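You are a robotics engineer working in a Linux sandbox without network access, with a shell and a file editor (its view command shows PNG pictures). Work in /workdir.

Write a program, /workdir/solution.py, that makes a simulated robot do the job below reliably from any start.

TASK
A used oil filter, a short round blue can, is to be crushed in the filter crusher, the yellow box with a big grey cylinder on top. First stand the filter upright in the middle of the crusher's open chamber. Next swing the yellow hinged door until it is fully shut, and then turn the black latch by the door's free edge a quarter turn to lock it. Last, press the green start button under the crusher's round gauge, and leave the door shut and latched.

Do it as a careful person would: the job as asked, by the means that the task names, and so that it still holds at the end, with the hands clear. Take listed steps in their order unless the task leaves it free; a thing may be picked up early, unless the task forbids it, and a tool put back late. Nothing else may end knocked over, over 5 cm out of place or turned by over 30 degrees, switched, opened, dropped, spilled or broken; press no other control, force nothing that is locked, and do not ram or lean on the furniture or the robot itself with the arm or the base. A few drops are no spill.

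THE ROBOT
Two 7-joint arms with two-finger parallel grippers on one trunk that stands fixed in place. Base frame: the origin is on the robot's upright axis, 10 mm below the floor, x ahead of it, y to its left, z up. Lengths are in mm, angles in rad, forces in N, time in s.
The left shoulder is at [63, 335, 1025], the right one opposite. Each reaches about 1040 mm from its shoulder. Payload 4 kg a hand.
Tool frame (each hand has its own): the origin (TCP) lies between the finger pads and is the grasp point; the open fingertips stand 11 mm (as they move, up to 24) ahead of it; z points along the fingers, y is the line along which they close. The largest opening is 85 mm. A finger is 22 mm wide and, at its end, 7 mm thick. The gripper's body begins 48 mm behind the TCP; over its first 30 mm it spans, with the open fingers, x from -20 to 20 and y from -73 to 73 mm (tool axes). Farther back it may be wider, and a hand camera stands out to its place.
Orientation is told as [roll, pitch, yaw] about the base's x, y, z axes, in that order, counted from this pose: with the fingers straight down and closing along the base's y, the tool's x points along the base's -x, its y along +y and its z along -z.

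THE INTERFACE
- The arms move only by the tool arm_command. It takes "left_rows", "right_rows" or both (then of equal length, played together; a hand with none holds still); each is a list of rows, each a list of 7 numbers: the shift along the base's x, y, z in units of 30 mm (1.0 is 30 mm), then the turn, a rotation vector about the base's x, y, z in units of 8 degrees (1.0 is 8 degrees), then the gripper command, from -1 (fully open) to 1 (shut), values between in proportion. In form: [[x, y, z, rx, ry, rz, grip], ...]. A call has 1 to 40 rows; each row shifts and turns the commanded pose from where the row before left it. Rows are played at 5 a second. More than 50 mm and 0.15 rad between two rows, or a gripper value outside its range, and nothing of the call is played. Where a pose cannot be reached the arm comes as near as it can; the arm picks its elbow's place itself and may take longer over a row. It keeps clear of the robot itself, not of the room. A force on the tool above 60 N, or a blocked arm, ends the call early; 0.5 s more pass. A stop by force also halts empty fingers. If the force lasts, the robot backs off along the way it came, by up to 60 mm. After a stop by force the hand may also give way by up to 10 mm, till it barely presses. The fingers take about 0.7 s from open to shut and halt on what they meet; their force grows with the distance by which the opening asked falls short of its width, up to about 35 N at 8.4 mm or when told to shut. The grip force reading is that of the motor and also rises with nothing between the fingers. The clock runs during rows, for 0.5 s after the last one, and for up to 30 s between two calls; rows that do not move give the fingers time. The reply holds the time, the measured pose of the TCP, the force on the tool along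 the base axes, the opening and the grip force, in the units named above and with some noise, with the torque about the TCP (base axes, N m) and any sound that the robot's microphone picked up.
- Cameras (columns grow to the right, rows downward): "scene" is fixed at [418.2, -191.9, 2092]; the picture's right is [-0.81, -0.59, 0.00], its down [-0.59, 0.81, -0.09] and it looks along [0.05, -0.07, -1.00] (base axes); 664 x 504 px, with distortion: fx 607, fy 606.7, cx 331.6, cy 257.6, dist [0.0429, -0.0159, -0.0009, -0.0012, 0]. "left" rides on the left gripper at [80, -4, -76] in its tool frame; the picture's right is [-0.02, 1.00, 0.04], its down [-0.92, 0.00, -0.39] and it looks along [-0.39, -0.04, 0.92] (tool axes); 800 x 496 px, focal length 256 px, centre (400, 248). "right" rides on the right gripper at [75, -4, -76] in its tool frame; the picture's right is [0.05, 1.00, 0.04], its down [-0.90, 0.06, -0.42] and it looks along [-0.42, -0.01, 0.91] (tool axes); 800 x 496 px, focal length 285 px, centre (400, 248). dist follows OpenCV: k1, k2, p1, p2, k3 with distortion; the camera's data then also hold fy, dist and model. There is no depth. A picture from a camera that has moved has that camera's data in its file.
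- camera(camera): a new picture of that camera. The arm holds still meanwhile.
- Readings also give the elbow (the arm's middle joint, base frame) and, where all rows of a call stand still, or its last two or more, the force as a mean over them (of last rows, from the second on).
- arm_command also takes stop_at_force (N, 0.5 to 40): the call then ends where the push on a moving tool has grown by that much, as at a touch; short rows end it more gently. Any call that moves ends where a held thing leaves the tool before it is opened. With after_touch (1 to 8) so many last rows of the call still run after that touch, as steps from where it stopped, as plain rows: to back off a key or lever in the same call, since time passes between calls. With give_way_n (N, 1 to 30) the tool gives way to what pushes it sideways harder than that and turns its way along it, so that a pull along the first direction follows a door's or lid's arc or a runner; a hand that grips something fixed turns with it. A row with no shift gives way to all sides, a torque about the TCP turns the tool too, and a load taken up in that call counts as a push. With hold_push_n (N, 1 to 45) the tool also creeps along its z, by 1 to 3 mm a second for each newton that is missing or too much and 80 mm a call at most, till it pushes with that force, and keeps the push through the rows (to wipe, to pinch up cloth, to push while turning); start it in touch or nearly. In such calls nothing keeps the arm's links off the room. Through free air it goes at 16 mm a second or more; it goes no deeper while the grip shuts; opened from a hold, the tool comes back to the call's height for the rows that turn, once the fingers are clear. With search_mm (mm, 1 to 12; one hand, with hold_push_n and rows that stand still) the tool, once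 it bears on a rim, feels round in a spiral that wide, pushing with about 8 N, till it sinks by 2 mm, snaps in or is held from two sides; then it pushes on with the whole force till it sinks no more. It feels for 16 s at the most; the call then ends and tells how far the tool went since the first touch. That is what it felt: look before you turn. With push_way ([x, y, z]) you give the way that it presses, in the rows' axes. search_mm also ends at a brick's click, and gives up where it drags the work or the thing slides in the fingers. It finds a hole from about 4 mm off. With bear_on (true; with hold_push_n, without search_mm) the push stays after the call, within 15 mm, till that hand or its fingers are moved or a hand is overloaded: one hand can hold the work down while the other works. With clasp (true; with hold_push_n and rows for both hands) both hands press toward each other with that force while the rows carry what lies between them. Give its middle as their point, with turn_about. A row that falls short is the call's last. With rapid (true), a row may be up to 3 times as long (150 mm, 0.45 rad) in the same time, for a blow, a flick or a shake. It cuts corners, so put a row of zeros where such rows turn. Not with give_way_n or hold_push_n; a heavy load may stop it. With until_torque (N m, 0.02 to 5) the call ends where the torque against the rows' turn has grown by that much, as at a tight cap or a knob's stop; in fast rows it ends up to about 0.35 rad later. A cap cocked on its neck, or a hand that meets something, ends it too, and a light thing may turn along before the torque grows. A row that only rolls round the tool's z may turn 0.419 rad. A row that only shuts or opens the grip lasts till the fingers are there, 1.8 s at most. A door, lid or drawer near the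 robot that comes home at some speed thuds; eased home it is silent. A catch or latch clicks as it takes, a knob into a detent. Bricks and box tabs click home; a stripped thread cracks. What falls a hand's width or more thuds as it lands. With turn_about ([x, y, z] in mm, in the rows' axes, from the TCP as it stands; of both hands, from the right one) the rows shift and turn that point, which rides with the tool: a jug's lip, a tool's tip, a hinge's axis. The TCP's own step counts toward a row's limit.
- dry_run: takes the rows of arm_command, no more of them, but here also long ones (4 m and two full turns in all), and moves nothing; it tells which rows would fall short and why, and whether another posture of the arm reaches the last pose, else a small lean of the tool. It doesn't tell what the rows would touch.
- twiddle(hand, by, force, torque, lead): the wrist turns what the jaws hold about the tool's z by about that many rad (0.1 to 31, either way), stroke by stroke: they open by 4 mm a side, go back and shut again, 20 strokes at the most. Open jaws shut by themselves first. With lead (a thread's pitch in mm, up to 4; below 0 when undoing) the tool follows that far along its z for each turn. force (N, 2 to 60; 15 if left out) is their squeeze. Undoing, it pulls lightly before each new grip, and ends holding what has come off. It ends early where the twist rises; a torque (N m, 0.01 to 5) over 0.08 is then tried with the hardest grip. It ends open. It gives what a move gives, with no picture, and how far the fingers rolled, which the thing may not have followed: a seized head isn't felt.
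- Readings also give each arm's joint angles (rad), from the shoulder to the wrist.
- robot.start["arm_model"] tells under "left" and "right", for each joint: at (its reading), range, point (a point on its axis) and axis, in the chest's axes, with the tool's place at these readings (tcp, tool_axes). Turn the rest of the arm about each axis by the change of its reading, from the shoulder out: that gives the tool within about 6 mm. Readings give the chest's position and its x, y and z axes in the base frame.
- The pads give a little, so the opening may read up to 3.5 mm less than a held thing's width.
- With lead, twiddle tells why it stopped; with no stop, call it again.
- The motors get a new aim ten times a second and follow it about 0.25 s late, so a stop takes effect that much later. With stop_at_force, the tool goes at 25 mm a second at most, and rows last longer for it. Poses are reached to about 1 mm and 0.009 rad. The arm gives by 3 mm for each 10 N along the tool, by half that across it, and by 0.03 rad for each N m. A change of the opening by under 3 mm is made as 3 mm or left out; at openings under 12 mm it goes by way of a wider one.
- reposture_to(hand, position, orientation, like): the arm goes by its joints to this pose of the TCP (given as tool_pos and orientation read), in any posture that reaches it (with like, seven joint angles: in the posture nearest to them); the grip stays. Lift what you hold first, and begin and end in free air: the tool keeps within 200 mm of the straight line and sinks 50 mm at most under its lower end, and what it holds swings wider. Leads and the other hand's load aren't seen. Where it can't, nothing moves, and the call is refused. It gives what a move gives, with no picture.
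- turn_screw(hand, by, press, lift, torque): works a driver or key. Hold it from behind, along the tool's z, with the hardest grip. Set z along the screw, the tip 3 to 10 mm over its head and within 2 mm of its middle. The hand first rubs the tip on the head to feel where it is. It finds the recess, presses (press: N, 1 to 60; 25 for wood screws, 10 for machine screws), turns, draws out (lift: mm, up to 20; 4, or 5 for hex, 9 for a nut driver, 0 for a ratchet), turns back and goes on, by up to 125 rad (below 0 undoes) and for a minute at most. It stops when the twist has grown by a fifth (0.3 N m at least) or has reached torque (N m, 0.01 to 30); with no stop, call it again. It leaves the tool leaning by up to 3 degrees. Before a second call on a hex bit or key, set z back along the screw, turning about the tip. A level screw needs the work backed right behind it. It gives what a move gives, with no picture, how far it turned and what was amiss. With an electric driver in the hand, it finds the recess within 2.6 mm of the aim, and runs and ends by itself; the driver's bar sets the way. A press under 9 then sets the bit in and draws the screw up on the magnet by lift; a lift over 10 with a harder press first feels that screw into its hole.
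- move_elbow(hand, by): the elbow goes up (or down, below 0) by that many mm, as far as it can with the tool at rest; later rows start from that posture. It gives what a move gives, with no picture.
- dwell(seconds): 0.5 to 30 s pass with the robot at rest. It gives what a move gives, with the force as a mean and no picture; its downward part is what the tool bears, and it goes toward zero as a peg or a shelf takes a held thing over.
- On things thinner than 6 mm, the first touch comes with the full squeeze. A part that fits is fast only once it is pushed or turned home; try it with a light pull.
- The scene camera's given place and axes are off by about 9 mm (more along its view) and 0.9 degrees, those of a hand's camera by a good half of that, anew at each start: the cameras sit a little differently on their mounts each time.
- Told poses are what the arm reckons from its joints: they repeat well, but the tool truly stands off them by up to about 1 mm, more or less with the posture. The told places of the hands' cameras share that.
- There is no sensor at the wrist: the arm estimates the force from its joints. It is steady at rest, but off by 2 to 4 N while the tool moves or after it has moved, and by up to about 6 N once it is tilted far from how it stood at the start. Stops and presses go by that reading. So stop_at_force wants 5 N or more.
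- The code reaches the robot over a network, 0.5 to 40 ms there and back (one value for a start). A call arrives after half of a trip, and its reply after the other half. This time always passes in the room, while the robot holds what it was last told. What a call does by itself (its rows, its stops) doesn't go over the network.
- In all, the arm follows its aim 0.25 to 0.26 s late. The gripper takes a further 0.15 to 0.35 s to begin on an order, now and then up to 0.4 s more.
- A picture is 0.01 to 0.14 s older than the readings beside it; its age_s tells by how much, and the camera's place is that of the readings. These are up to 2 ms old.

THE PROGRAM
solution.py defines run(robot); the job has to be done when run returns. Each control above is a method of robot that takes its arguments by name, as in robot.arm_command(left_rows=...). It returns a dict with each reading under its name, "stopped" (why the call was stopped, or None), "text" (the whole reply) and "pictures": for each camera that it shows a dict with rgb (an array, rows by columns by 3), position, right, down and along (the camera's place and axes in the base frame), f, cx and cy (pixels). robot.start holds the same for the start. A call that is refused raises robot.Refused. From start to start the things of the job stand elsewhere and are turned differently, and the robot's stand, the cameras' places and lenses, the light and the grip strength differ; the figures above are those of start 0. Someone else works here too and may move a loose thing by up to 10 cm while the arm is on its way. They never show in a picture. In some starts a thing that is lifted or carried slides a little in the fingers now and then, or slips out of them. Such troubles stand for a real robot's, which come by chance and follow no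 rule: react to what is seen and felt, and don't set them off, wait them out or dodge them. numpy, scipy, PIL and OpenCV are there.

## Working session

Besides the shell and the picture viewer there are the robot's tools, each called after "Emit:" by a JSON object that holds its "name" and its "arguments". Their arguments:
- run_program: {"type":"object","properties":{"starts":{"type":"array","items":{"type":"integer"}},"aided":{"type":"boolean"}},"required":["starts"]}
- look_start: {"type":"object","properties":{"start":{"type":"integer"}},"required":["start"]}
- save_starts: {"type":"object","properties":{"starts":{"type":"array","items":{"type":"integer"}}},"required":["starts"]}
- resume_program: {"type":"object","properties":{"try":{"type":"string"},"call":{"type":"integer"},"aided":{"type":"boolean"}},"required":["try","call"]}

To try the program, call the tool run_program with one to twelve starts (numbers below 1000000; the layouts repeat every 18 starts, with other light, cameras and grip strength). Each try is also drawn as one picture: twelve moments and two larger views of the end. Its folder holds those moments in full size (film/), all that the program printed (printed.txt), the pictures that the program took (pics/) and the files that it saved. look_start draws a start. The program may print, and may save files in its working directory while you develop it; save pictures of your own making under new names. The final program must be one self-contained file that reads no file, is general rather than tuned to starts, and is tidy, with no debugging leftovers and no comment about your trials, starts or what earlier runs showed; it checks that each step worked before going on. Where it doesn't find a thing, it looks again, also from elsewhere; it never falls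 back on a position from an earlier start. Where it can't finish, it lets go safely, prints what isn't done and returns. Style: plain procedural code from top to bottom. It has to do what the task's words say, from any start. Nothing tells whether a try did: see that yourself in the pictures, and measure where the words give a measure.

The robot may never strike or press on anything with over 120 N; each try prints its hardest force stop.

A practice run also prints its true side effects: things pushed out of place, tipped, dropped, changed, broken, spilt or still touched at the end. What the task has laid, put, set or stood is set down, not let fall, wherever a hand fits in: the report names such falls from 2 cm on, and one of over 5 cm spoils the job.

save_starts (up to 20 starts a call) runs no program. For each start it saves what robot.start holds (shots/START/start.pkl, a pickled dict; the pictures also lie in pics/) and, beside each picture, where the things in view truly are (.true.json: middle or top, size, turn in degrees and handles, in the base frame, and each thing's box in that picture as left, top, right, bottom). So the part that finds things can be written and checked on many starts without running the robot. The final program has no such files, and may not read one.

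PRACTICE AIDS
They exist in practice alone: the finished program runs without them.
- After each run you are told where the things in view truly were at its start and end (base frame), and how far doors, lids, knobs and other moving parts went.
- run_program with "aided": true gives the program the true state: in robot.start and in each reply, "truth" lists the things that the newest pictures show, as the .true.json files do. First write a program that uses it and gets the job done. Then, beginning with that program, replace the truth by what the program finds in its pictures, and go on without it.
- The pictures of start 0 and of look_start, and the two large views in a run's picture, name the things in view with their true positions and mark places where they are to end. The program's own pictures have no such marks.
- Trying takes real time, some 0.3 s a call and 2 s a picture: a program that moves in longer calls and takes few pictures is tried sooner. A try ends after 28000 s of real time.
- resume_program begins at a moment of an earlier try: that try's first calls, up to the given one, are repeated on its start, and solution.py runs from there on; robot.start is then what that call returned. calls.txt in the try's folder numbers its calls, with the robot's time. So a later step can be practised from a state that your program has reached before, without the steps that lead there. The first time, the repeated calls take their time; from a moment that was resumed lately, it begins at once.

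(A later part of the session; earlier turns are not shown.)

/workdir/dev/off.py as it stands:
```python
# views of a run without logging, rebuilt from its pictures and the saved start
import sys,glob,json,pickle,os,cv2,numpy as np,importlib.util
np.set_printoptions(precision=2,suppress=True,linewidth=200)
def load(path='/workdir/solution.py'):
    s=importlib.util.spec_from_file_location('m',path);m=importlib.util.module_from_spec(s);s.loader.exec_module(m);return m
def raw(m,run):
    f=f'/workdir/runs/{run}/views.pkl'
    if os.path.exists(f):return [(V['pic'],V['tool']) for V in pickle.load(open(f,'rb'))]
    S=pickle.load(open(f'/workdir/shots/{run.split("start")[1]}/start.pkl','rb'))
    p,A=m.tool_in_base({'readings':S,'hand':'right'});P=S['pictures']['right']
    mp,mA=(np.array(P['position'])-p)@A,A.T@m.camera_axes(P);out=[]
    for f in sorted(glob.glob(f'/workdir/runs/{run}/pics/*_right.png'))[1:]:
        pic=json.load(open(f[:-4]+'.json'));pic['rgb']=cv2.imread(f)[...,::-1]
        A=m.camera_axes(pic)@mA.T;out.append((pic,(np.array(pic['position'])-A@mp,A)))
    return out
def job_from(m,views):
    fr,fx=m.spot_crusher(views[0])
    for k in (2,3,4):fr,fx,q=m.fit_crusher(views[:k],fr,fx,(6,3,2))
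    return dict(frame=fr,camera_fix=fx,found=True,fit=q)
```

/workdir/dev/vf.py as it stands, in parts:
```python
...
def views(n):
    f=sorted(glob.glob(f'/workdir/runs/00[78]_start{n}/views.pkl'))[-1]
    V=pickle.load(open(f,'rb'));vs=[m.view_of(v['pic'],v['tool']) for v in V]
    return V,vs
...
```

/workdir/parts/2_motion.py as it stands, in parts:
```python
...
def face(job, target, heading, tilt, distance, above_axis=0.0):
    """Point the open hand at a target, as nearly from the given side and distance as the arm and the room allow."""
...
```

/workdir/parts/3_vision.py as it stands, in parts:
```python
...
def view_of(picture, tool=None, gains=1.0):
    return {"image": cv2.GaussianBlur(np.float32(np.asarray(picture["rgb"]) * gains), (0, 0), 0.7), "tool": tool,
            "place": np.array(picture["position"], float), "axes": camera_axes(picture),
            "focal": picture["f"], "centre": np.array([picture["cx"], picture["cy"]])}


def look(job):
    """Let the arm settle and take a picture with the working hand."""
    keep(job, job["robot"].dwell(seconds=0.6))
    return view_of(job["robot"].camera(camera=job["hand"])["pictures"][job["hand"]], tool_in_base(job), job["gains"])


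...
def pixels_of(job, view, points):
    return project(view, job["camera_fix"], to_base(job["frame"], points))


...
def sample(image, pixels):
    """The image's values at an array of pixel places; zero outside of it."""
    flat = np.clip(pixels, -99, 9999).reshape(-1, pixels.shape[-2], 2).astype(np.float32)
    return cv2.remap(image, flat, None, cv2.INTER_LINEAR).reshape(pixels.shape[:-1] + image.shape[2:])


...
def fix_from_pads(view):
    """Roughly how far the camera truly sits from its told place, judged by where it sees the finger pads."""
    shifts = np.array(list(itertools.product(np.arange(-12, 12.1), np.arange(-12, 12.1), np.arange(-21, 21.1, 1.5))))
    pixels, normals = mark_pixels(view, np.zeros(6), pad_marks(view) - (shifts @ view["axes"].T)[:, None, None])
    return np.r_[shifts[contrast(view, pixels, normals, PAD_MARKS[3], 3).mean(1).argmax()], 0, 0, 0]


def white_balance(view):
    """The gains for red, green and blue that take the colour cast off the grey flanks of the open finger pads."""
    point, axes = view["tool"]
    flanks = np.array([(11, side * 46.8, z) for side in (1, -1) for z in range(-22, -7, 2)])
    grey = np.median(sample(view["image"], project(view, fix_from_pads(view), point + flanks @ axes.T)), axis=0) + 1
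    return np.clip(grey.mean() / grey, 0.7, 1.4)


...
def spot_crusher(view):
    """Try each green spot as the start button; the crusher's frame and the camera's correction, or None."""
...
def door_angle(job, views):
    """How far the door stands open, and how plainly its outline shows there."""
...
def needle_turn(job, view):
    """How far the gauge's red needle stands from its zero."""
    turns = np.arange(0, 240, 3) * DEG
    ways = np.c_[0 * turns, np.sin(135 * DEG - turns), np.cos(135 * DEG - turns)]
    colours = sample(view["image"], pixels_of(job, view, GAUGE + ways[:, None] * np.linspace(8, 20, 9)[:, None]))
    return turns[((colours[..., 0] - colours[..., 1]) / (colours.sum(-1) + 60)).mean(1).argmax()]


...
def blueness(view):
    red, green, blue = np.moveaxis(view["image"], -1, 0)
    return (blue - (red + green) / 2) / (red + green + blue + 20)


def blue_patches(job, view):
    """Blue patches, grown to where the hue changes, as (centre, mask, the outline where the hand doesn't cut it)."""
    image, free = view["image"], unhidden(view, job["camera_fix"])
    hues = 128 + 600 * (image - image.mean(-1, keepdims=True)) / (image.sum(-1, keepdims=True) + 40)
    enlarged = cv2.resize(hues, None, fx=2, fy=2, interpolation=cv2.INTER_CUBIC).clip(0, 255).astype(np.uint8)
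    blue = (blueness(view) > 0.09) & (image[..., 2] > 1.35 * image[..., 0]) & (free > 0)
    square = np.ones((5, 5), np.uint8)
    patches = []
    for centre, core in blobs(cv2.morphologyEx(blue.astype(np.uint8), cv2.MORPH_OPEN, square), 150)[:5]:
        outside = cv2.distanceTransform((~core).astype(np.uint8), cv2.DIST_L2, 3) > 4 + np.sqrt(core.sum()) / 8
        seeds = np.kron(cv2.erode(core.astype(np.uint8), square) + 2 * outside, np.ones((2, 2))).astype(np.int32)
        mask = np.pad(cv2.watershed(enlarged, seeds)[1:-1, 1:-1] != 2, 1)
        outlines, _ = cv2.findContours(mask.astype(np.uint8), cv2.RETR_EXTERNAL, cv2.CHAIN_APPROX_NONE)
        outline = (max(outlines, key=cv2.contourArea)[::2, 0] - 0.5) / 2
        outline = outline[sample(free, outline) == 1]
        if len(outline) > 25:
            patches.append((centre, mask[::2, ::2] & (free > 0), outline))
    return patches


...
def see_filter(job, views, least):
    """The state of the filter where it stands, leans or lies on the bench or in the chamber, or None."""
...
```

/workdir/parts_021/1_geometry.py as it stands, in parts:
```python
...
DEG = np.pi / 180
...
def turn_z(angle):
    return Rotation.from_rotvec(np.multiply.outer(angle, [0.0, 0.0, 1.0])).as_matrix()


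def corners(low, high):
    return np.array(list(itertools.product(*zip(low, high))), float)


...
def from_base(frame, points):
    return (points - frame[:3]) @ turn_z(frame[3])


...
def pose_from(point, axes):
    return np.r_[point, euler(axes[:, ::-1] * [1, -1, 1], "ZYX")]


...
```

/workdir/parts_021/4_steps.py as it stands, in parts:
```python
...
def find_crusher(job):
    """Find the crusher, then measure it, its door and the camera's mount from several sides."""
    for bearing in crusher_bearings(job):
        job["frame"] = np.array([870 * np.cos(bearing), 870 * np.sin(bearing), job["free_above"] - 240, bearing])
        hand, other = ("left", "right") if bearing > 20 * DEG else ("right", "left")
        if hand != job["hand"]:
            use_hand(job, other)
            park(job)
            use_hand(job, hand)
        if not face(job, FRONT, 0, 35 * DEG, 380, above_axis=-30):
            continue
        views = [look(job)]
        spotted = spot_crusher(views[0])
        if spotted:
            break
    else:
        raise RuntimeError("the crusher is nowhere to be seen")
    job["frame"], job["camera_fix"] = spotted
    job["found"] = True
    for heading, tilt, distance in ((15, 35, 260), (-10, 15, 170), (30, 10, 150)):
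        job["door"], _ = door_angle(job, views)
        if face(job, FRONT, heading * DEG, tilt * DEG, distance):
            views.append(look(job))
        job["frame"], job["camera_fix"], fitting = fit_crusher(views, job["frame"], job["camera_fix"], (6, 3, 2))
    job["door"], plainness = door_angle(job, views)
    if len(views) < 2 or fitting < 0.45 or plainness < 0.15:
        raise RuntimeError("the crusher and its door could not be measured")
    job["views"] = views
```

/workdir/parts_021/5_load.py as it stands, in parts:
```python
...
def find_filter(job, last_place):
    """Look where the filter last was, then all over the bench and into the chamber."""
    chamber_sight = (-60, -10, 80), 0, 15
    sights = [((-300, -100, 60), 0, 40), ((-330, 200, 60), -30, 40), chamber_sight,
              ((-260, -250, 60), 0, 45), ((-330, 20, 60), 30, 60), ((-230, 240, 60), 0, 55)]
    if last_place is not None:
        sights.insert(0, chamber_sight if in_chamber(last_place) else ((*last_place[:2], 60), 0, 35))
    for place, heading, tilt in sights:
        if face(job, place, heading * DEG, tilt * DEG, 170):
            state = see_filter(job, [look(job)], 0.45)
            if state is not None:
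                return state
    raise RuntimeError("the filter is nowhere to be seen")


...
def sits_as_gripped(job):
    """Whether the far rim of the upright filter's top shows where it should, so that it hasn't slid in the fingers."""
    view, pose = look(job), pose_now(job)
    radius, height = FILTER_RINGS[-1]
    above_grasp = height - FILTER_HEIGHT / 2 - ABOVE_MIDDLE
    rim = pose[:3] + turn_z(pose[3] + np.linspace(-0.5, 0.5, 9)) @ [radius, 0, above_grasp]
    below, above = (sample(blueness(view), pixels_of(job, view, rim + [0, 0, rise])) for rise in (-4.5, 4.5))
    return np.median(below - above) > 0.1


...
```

View /tmp/m.png

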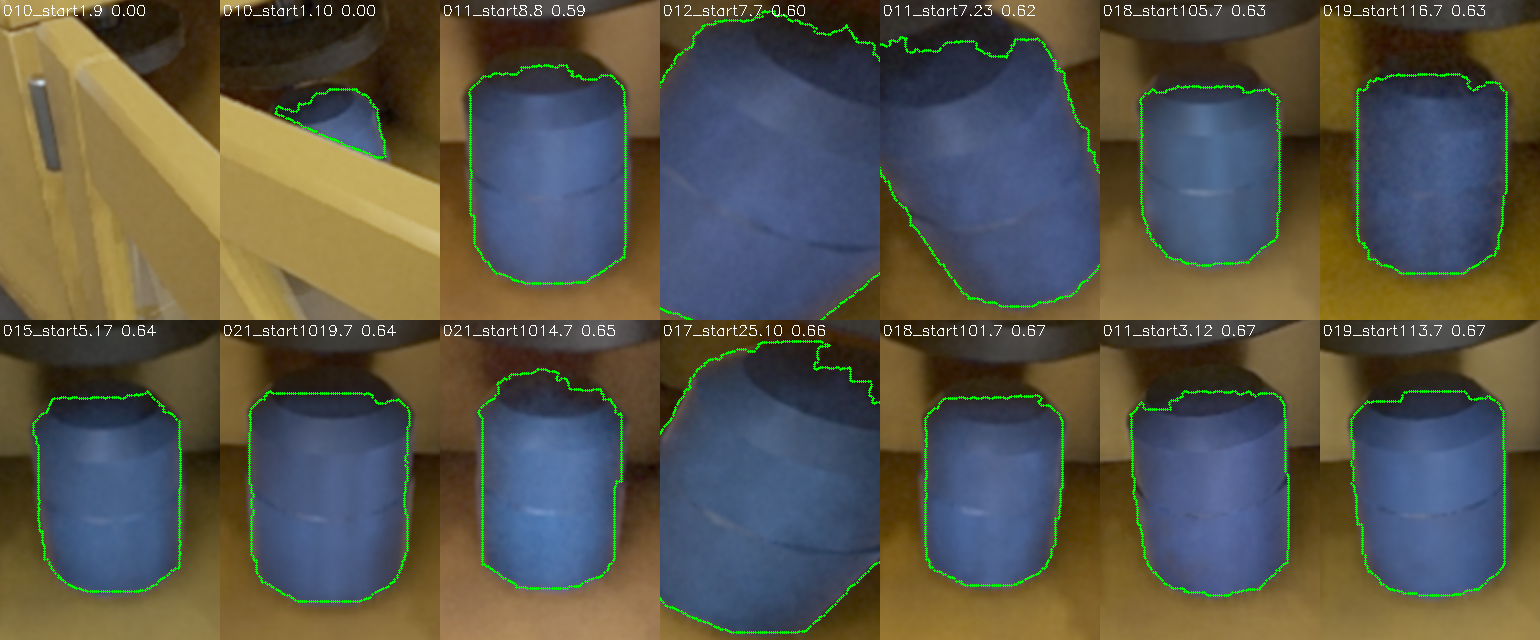

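```bash
cd /workdir; python3 - <<'EOF'
from dev.sub import sub
sub('3_vision.py',[('np.sqrt(core.sum()) / 8','np.sqrt(core.sum()) / 4')])
sub('5_load.py',[
('''    """Look where the filter last was, then all over the bench and into the chamber."""
''','''    """Look where the filter last was, then all over the bench and into the chamber, till it shows plainly."""
'''),
('''    for place, heading, tilt in sights:
        if face(job, place, heading * DEG, tilt * DEG, 170):
            state = see_filter(job, [look(job)], 0.45)
            if state is not None:
                return state
    raise RuntimeError("the filter is nowhere to be seen")
''','''    views = []
    for place, heading, tilt in sights:
        if face(job, place, heading * DEG, tilt * DEG, 170):
            views.append(look(job))
            if see_filter(job, views[-1:], 0.45) is not None:
                break
    state = see_filter(job, views, 0.3)
    if state is None:
        raise RuntimeError("the filter is nowhere to be seen")
    return state
'''),
])
EOF
./build.sh; cd dev; cat > chk.py <<'EOF'
from off import *
from multiprocessing import Pool
m=load()
def one(f):
    run=f.split('/')[-2];old=pickle.load(open(f,'rb'));R=raw(m,run);g=m.white_balance(m.view_of(*R[0]))
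    V=[m.view_of(*r,g) for r in R]
    fix=m.fix_from_pads(V[0]);q=[];fc=m.fit_crusher
    def w(*a):
        r=fc(*a);q.append(r[2]);return r
    m.fit_crusher=w;sp=m.spot_crusher(V[0]);m.fit_crusher=fc
    job=job_from(m,V);d=m.door_angle(job,V[:4])
    b=np.median(m.sample(V[0]['image'],m.pixels_of(job,V[0],m.BUTTON+m.corners((0,-4,-4),(0,4,4)))),0)
    s='%s spot %s fit %.2f/%.2f dfr %.1f door %.1f %.2f green %.2f %.2f'%(run.ljust(13),np.array(q),job['fit'],old['fit'],np.linalg.norm((job['frame']-old['frame'])[:3]),np.degrees(d[0]),d[1],b[1]/(1.35*b[0]+6),b[1]/(1.12*b[2]+3))
    for v in V[4:]:
        pose=m.pose_from(m.from_base(job['frame'],v['tool'][0]),m.turn_z(-job['frame'][3])@v['tool'][1])
        if abs(pose[0]+176)<6 and abs(pose[2]-62)<4:
            rim=pose[:3]+m.turn_z(pose[3]+np.linspace(-.5,.5,9))@[26.5,0,89-45-7]
            a,b=(m.sample(m.blueness(v),m.pixels_of(job,v,rim+[0,0,r])) for r in(-4.5,4.5));s+=' sit %.2f'%np.median(a-b)
    s+=' ndl %d %d door %.1f'%(*[np.degrees(m.needle_turn(job,v)) for v in V[-2:]],np.degrees(m.door_angle(job,V[-1:])[0]))
    return s
if __name__=='__main__':
    print('\n'.join(Pool(2).map(one,[f for p in sys.argv[1:] for f in sorted(glob.glob(f'/workdir/runs/{p}*/job.pkl'))])))
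EOF
OMP_NUM_THREADS=1 python3 chk.py 018 019 021
```

```text
018_start100  spot [0.91] fit 0.84/0.84 dfr 0.1 door 93.8 0.39 green 2.23 1.38 sit 0.68 ndl 168 0 door -0.8
018_start101  spot [0.88] fit 0.81/0.81 dfr 0.1 door 95.5 0.35 green 1.73 1.51 sit 0.62 ndl 171 0 door -0.5
018_start102  spot [0.96] fit 0.88/0.88 dfr 0.1 door 91.8 0.28 green 1.76 1.27 sit 0.60 ndl 168 0 door -0.2
018_start103  spot [0.85] fit 0.82/0.81 dfr 0.1 door 102.8 0.43 green 1.95 1.44 sit 0.65 ndl 171 0 door -0.5
018_start104  spot [0.83] fit 0.67/0.68 dfr 0.0 door 104.5 0.32 green 2.29 1.94 sit 0.59 ndl 168 0 door -0.2
018_start105  spot [0.9] fit 0.82/0.82 dfr 0.1 door 92.0 0.30 green 1.50 1.38 sit 0.52 ndl 171 0 door -0.5
018_start106  spot [0.88] fit 0.80/0.79 dfr 0.0 door 106.0 0.33 green 1.75 1.54 sit 0.53 ndl 171 0 door -0.8
018_start107  spot [0.92] fit 0.78/0.79 dfr 0.1 door 102.2 0.24 green 1.64 1.64 sit 0.47 ndl 168 0 door -0.5
018_start108  spot [0.89] fit 0.88/0.88 dfr 0.0 door 105.2 0.38 green 2.50 2.04 sit 0.02 sit 0.69 ndl 168 0 door 0.0
018_start109  spot [0.9] fit 0.85/0.84 dfr 0.1 door 102.0 0.43 green 1.92 1.79 sit 0.57 ndl 171 0 door -0.5
018_start110  spot [0.95] fit 0.89/0.87 dfr 0.1 door 107.8 0.38 green 1.90 1.62 sit 0.57 ndl 168 0 door -0.5
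018_start111  spot [0.87] fit 0.85/0.85 dfr 0.1 door 97.2 0.33 green 1.72 1.29 sit 0.57 ndl 171 0 door -0.5
019_start100  spot [0.9] fit 0.78/0.77 dfr 0.1 door 93.8 0.39 green 2.19 1.40 sit 0.67 ndl 171 0 door -0.8
019_start112  spot [0.9] fit 0.85/0.85 dfr 0.0 door 105.0 0.38 green 2.05 1.27 sit -0.03 sit 0.65 ndl 168 0 door 0.0
019_start113  spot [0.91] fit 0.87/0.86 dfr 0.0 door 108.5 0.34 green 1.69 1.29 sit 0.59 ndl 168 0 door -0.5
019_start114  spot [0.88] fit 0.79/0.79 dfr 0.0 door 94.8 0.31 green 1.90 1.43 sit 0.61 ndl 171 0 door -0.2
019_start115  spot [0.89] fit 0.80/0.82 dfr 0.0 door 95.2 0.38 green 1.94 1.42 sit 0.63 ndl 165 0 door -0.8
019_start116  spot [0.86] fit 0.81/0.81 dfr 0.0 door 99.8 0.34 green 2.25 1.39 sit 0.66 ndl 168 0 door -0.5
019_start117  spot [0.88] fit 0.86/0.87 dfr 0.1 door 96.5 0.30 green 1.59 1.44 sit 0.52 ndl 168 0 door -0.5
021_start1008 spot [0.9] fit 0.85/0.85 dfr 0.1 door 105.0 0.38 green 1.62 1.38 sit 0.57 ndl 168 0 door -0.5
021_start1009 spot [0.91] fit 0.79/0.78 dfr 0.1 door 102.8 0.32 green 1.57 1.42 sit 0.00 sit 0.48 ndl 168 0 door -0.2
021_start1010 spot [0.88] fit 0.80/0.80 dfr 0.1 door 107.8 0.30 green 1.78 1.53 sit 0.57 ndl 0 0 door 108.0
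021_start1011 spot [0.88] fit 0.84/0.84 dfr 0.0 door 96.8 0.39 green 2.51 2.09 sit -0.01 sit 0.63 sit 0.64 ndl 168 0 door -0.5
021_start1012 spot [0.89] fit 0.79/0.80 dfr 0.1 door 104.2 0.29 green 2.02 1.69 sit 0.60 ndl 171 0 door -0.2
021_start1013 spot [0.86] fit 0.83/0.82 dfr 0.0 door 108.2 0.28 green 1.69 1.60 sit 0.53 ndl 168 0 door -0.2
021_start1014 spot [0.89] fit 0.76/0.76 dfr 0.1 door 94.8 0.29 green 1.65 1.62 sit 0.52 ndl 168 0 door -0.8
021_start1015 spot [0.78] fit 0.76/0.79 dfr 0.1 door 95.5 0.39 green 1.68 1.23 sit 0.55 ndl 165 0 door -0.2
021_start1016 spot [0.9] fit 0.81/0.81 dfr 0.0 door 100.0 0.27 green 1.96 1.49 sit 0.61 ndl 168 0 door -0.8
021_start1017 spot [0.95] fit 0.87/0.87 dfr 0.1 door 96.5 0.34 green 1.91 1.56 sit 0.55 ndl 168 0 door -0.8
021_start1018 spot [0.89] fit 0.85/0.85 dfr 0.1 door 94.5 0.33 green 1.58 1.34 sit 0.50 ndl 168 0 door -0.5
021_start1019 spot [0.87] fit 0.81/0.80 dfr 0.1 door 96.0 0.33 green 1.69 1.49 sit 0.57 ndl 171 0 door -0.8
```

```bash
cd /workdir; python3 - <<'EOF'
from dev.sub import sub
sub('5_load.py',[('np.median(below - above) > 0.1','np.median(below - above) > 0.2')])
sub('4_steps.py',[('plainness < 0.15','plainness < 0.1')])
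EOF
./build.sh; cd dev; python3 - <<'EOF'
from off import *
m=load();run='021_start1011';job=pickle.load(open(f'../runs/{run}/job.pkl','rb'));R=raw(m,run);g=m.white_balance(m.view_of(*R[0]))
ims=[]
for k,r in enumerate(R):
    v=m.view_of(*r,g);pose=m.pose_from(m.from_base(job['frame'],v['tool'][0]),m.turn_z(-job['frame'][3])@v['tool'][1])
    if k>3:print(k,pose,m.see_filter(job,[v],.3))
    if k in(6,7,10,11,14,15):ims.append(cv2.resize(np.ascontiguousarray(r[0]['rgb']),None,fx=.6,fy=.6))
cv2.imwrite('/tmp/m.png',np.vstack([np.hstack(ims[i:i+2]) for i in (0,2,4)])[...,::-1])
EOF
sed -n 30,80p ../runs/021_start1011/calls.txt | tr '\n' ';'
```

```text
4 [-434.14   26.41  116.79   -0.17    0.38    0.  ] [-381.42   17.39   15.      0.      0.  ]
5 [-422.43   24.19   29.57   -0.18    0.18   -0.  ] [-381.73   17.36   15.      0.      0.  ]
6 [-176.1     0.03   62.29   -0.06    0.18   -0.01] None
7 [-230.15    2.95  127.58   -0.05    0.39   -0.  ] [-178.87   -0.33   15.      0.      0.  ]
8 [-232.97   -0.5   116.46   -0.      0.38   -0.  ] [-179.13   -0.43   15.      0.      0.  ]
9 [-220.87   -0.67   29.97   -0.      0.18   -0.  ] [-178.57   -0.2    15.      0.      0.  ]
10 [-176.09   -0.19   62.16   -0.      0.18   -0.  ] None
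11 [-230.57    0.44  138.87   -0.01    0.38   -0.  ] [-186.55   -1.62   15.      0.      0.  ]
12 [-240.56   -1.89  116.58   -0.01    0.38   -0.  ] [-186.73   -1.62   15.      0.      0.  ]
13 [-228.76   -1.84   29.18   -0.      0.18    0.  ] [-186.44   -1.45   15.      0.      0.  ]
14 [-176.07   -0.42   61.6    -0.      0.18    0.  ] None
15 [-220.81  -14.97  114.1    -0.      0.26   -0.01] [-0.67 -0.29 45.    0.    0.  ]
16 [-217.29 -154.39  119.95   -0.      0.44   -0.  ] None
17 [-311.61  -49.9   174.58    0.      0.43    0.  ] None
30 52.7 s dwell;31 52.7 s camera;32 57.2 s arm_command;33 58.3 s dwell;34 58.3 s camera;35 60.8 s arm_command;36 62.7 s arm_command;37 72.7 s arm_command;38 73.8 s dwell;39 73.8 s camera;40 79.1 s arm_command;41 80.6 s arm_command;42 83.1 s arm_command;43 84.2 s dwell;44 84.2 s camera;45 86.3 s reposture_to;46 87.4 s dwell;47 87.5 s camera;48 92.1 s arm_command;49 93.2 s dwell;50 93.2 s camera;51 95.7 s arm_command;52 97.4 s arm_command;53 100.1 s arm_command;54 101.2 s dwell;55 101.2 s camera;56 104.7 s arm_command;57 108.0 s arm_command;58 111.6 s arm_command;59 113.1 s arm_command;60 115.8 s arm_command;61 116.9 s dwell;62 116.9 s camera;63 118.8 s reposture_to;64 119.9 s dwell;65 119.9 s camera;66 124.6 s arm_command;67 125.7 s dwell;68 125.7 s camera;69 128.2 s arm_command;70 129.9 s arm_command;71 132.4 s arm_command;72 133.5 s dwell;73 133.5 s camera;74 141.0 s arm_command;75 143.8 s arm_command;76 145.3 s arm_command;77 150.6 s arm_command;78 151.7 s dwell;79 151.7 s camera;80 154.1 s arm_command;
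```

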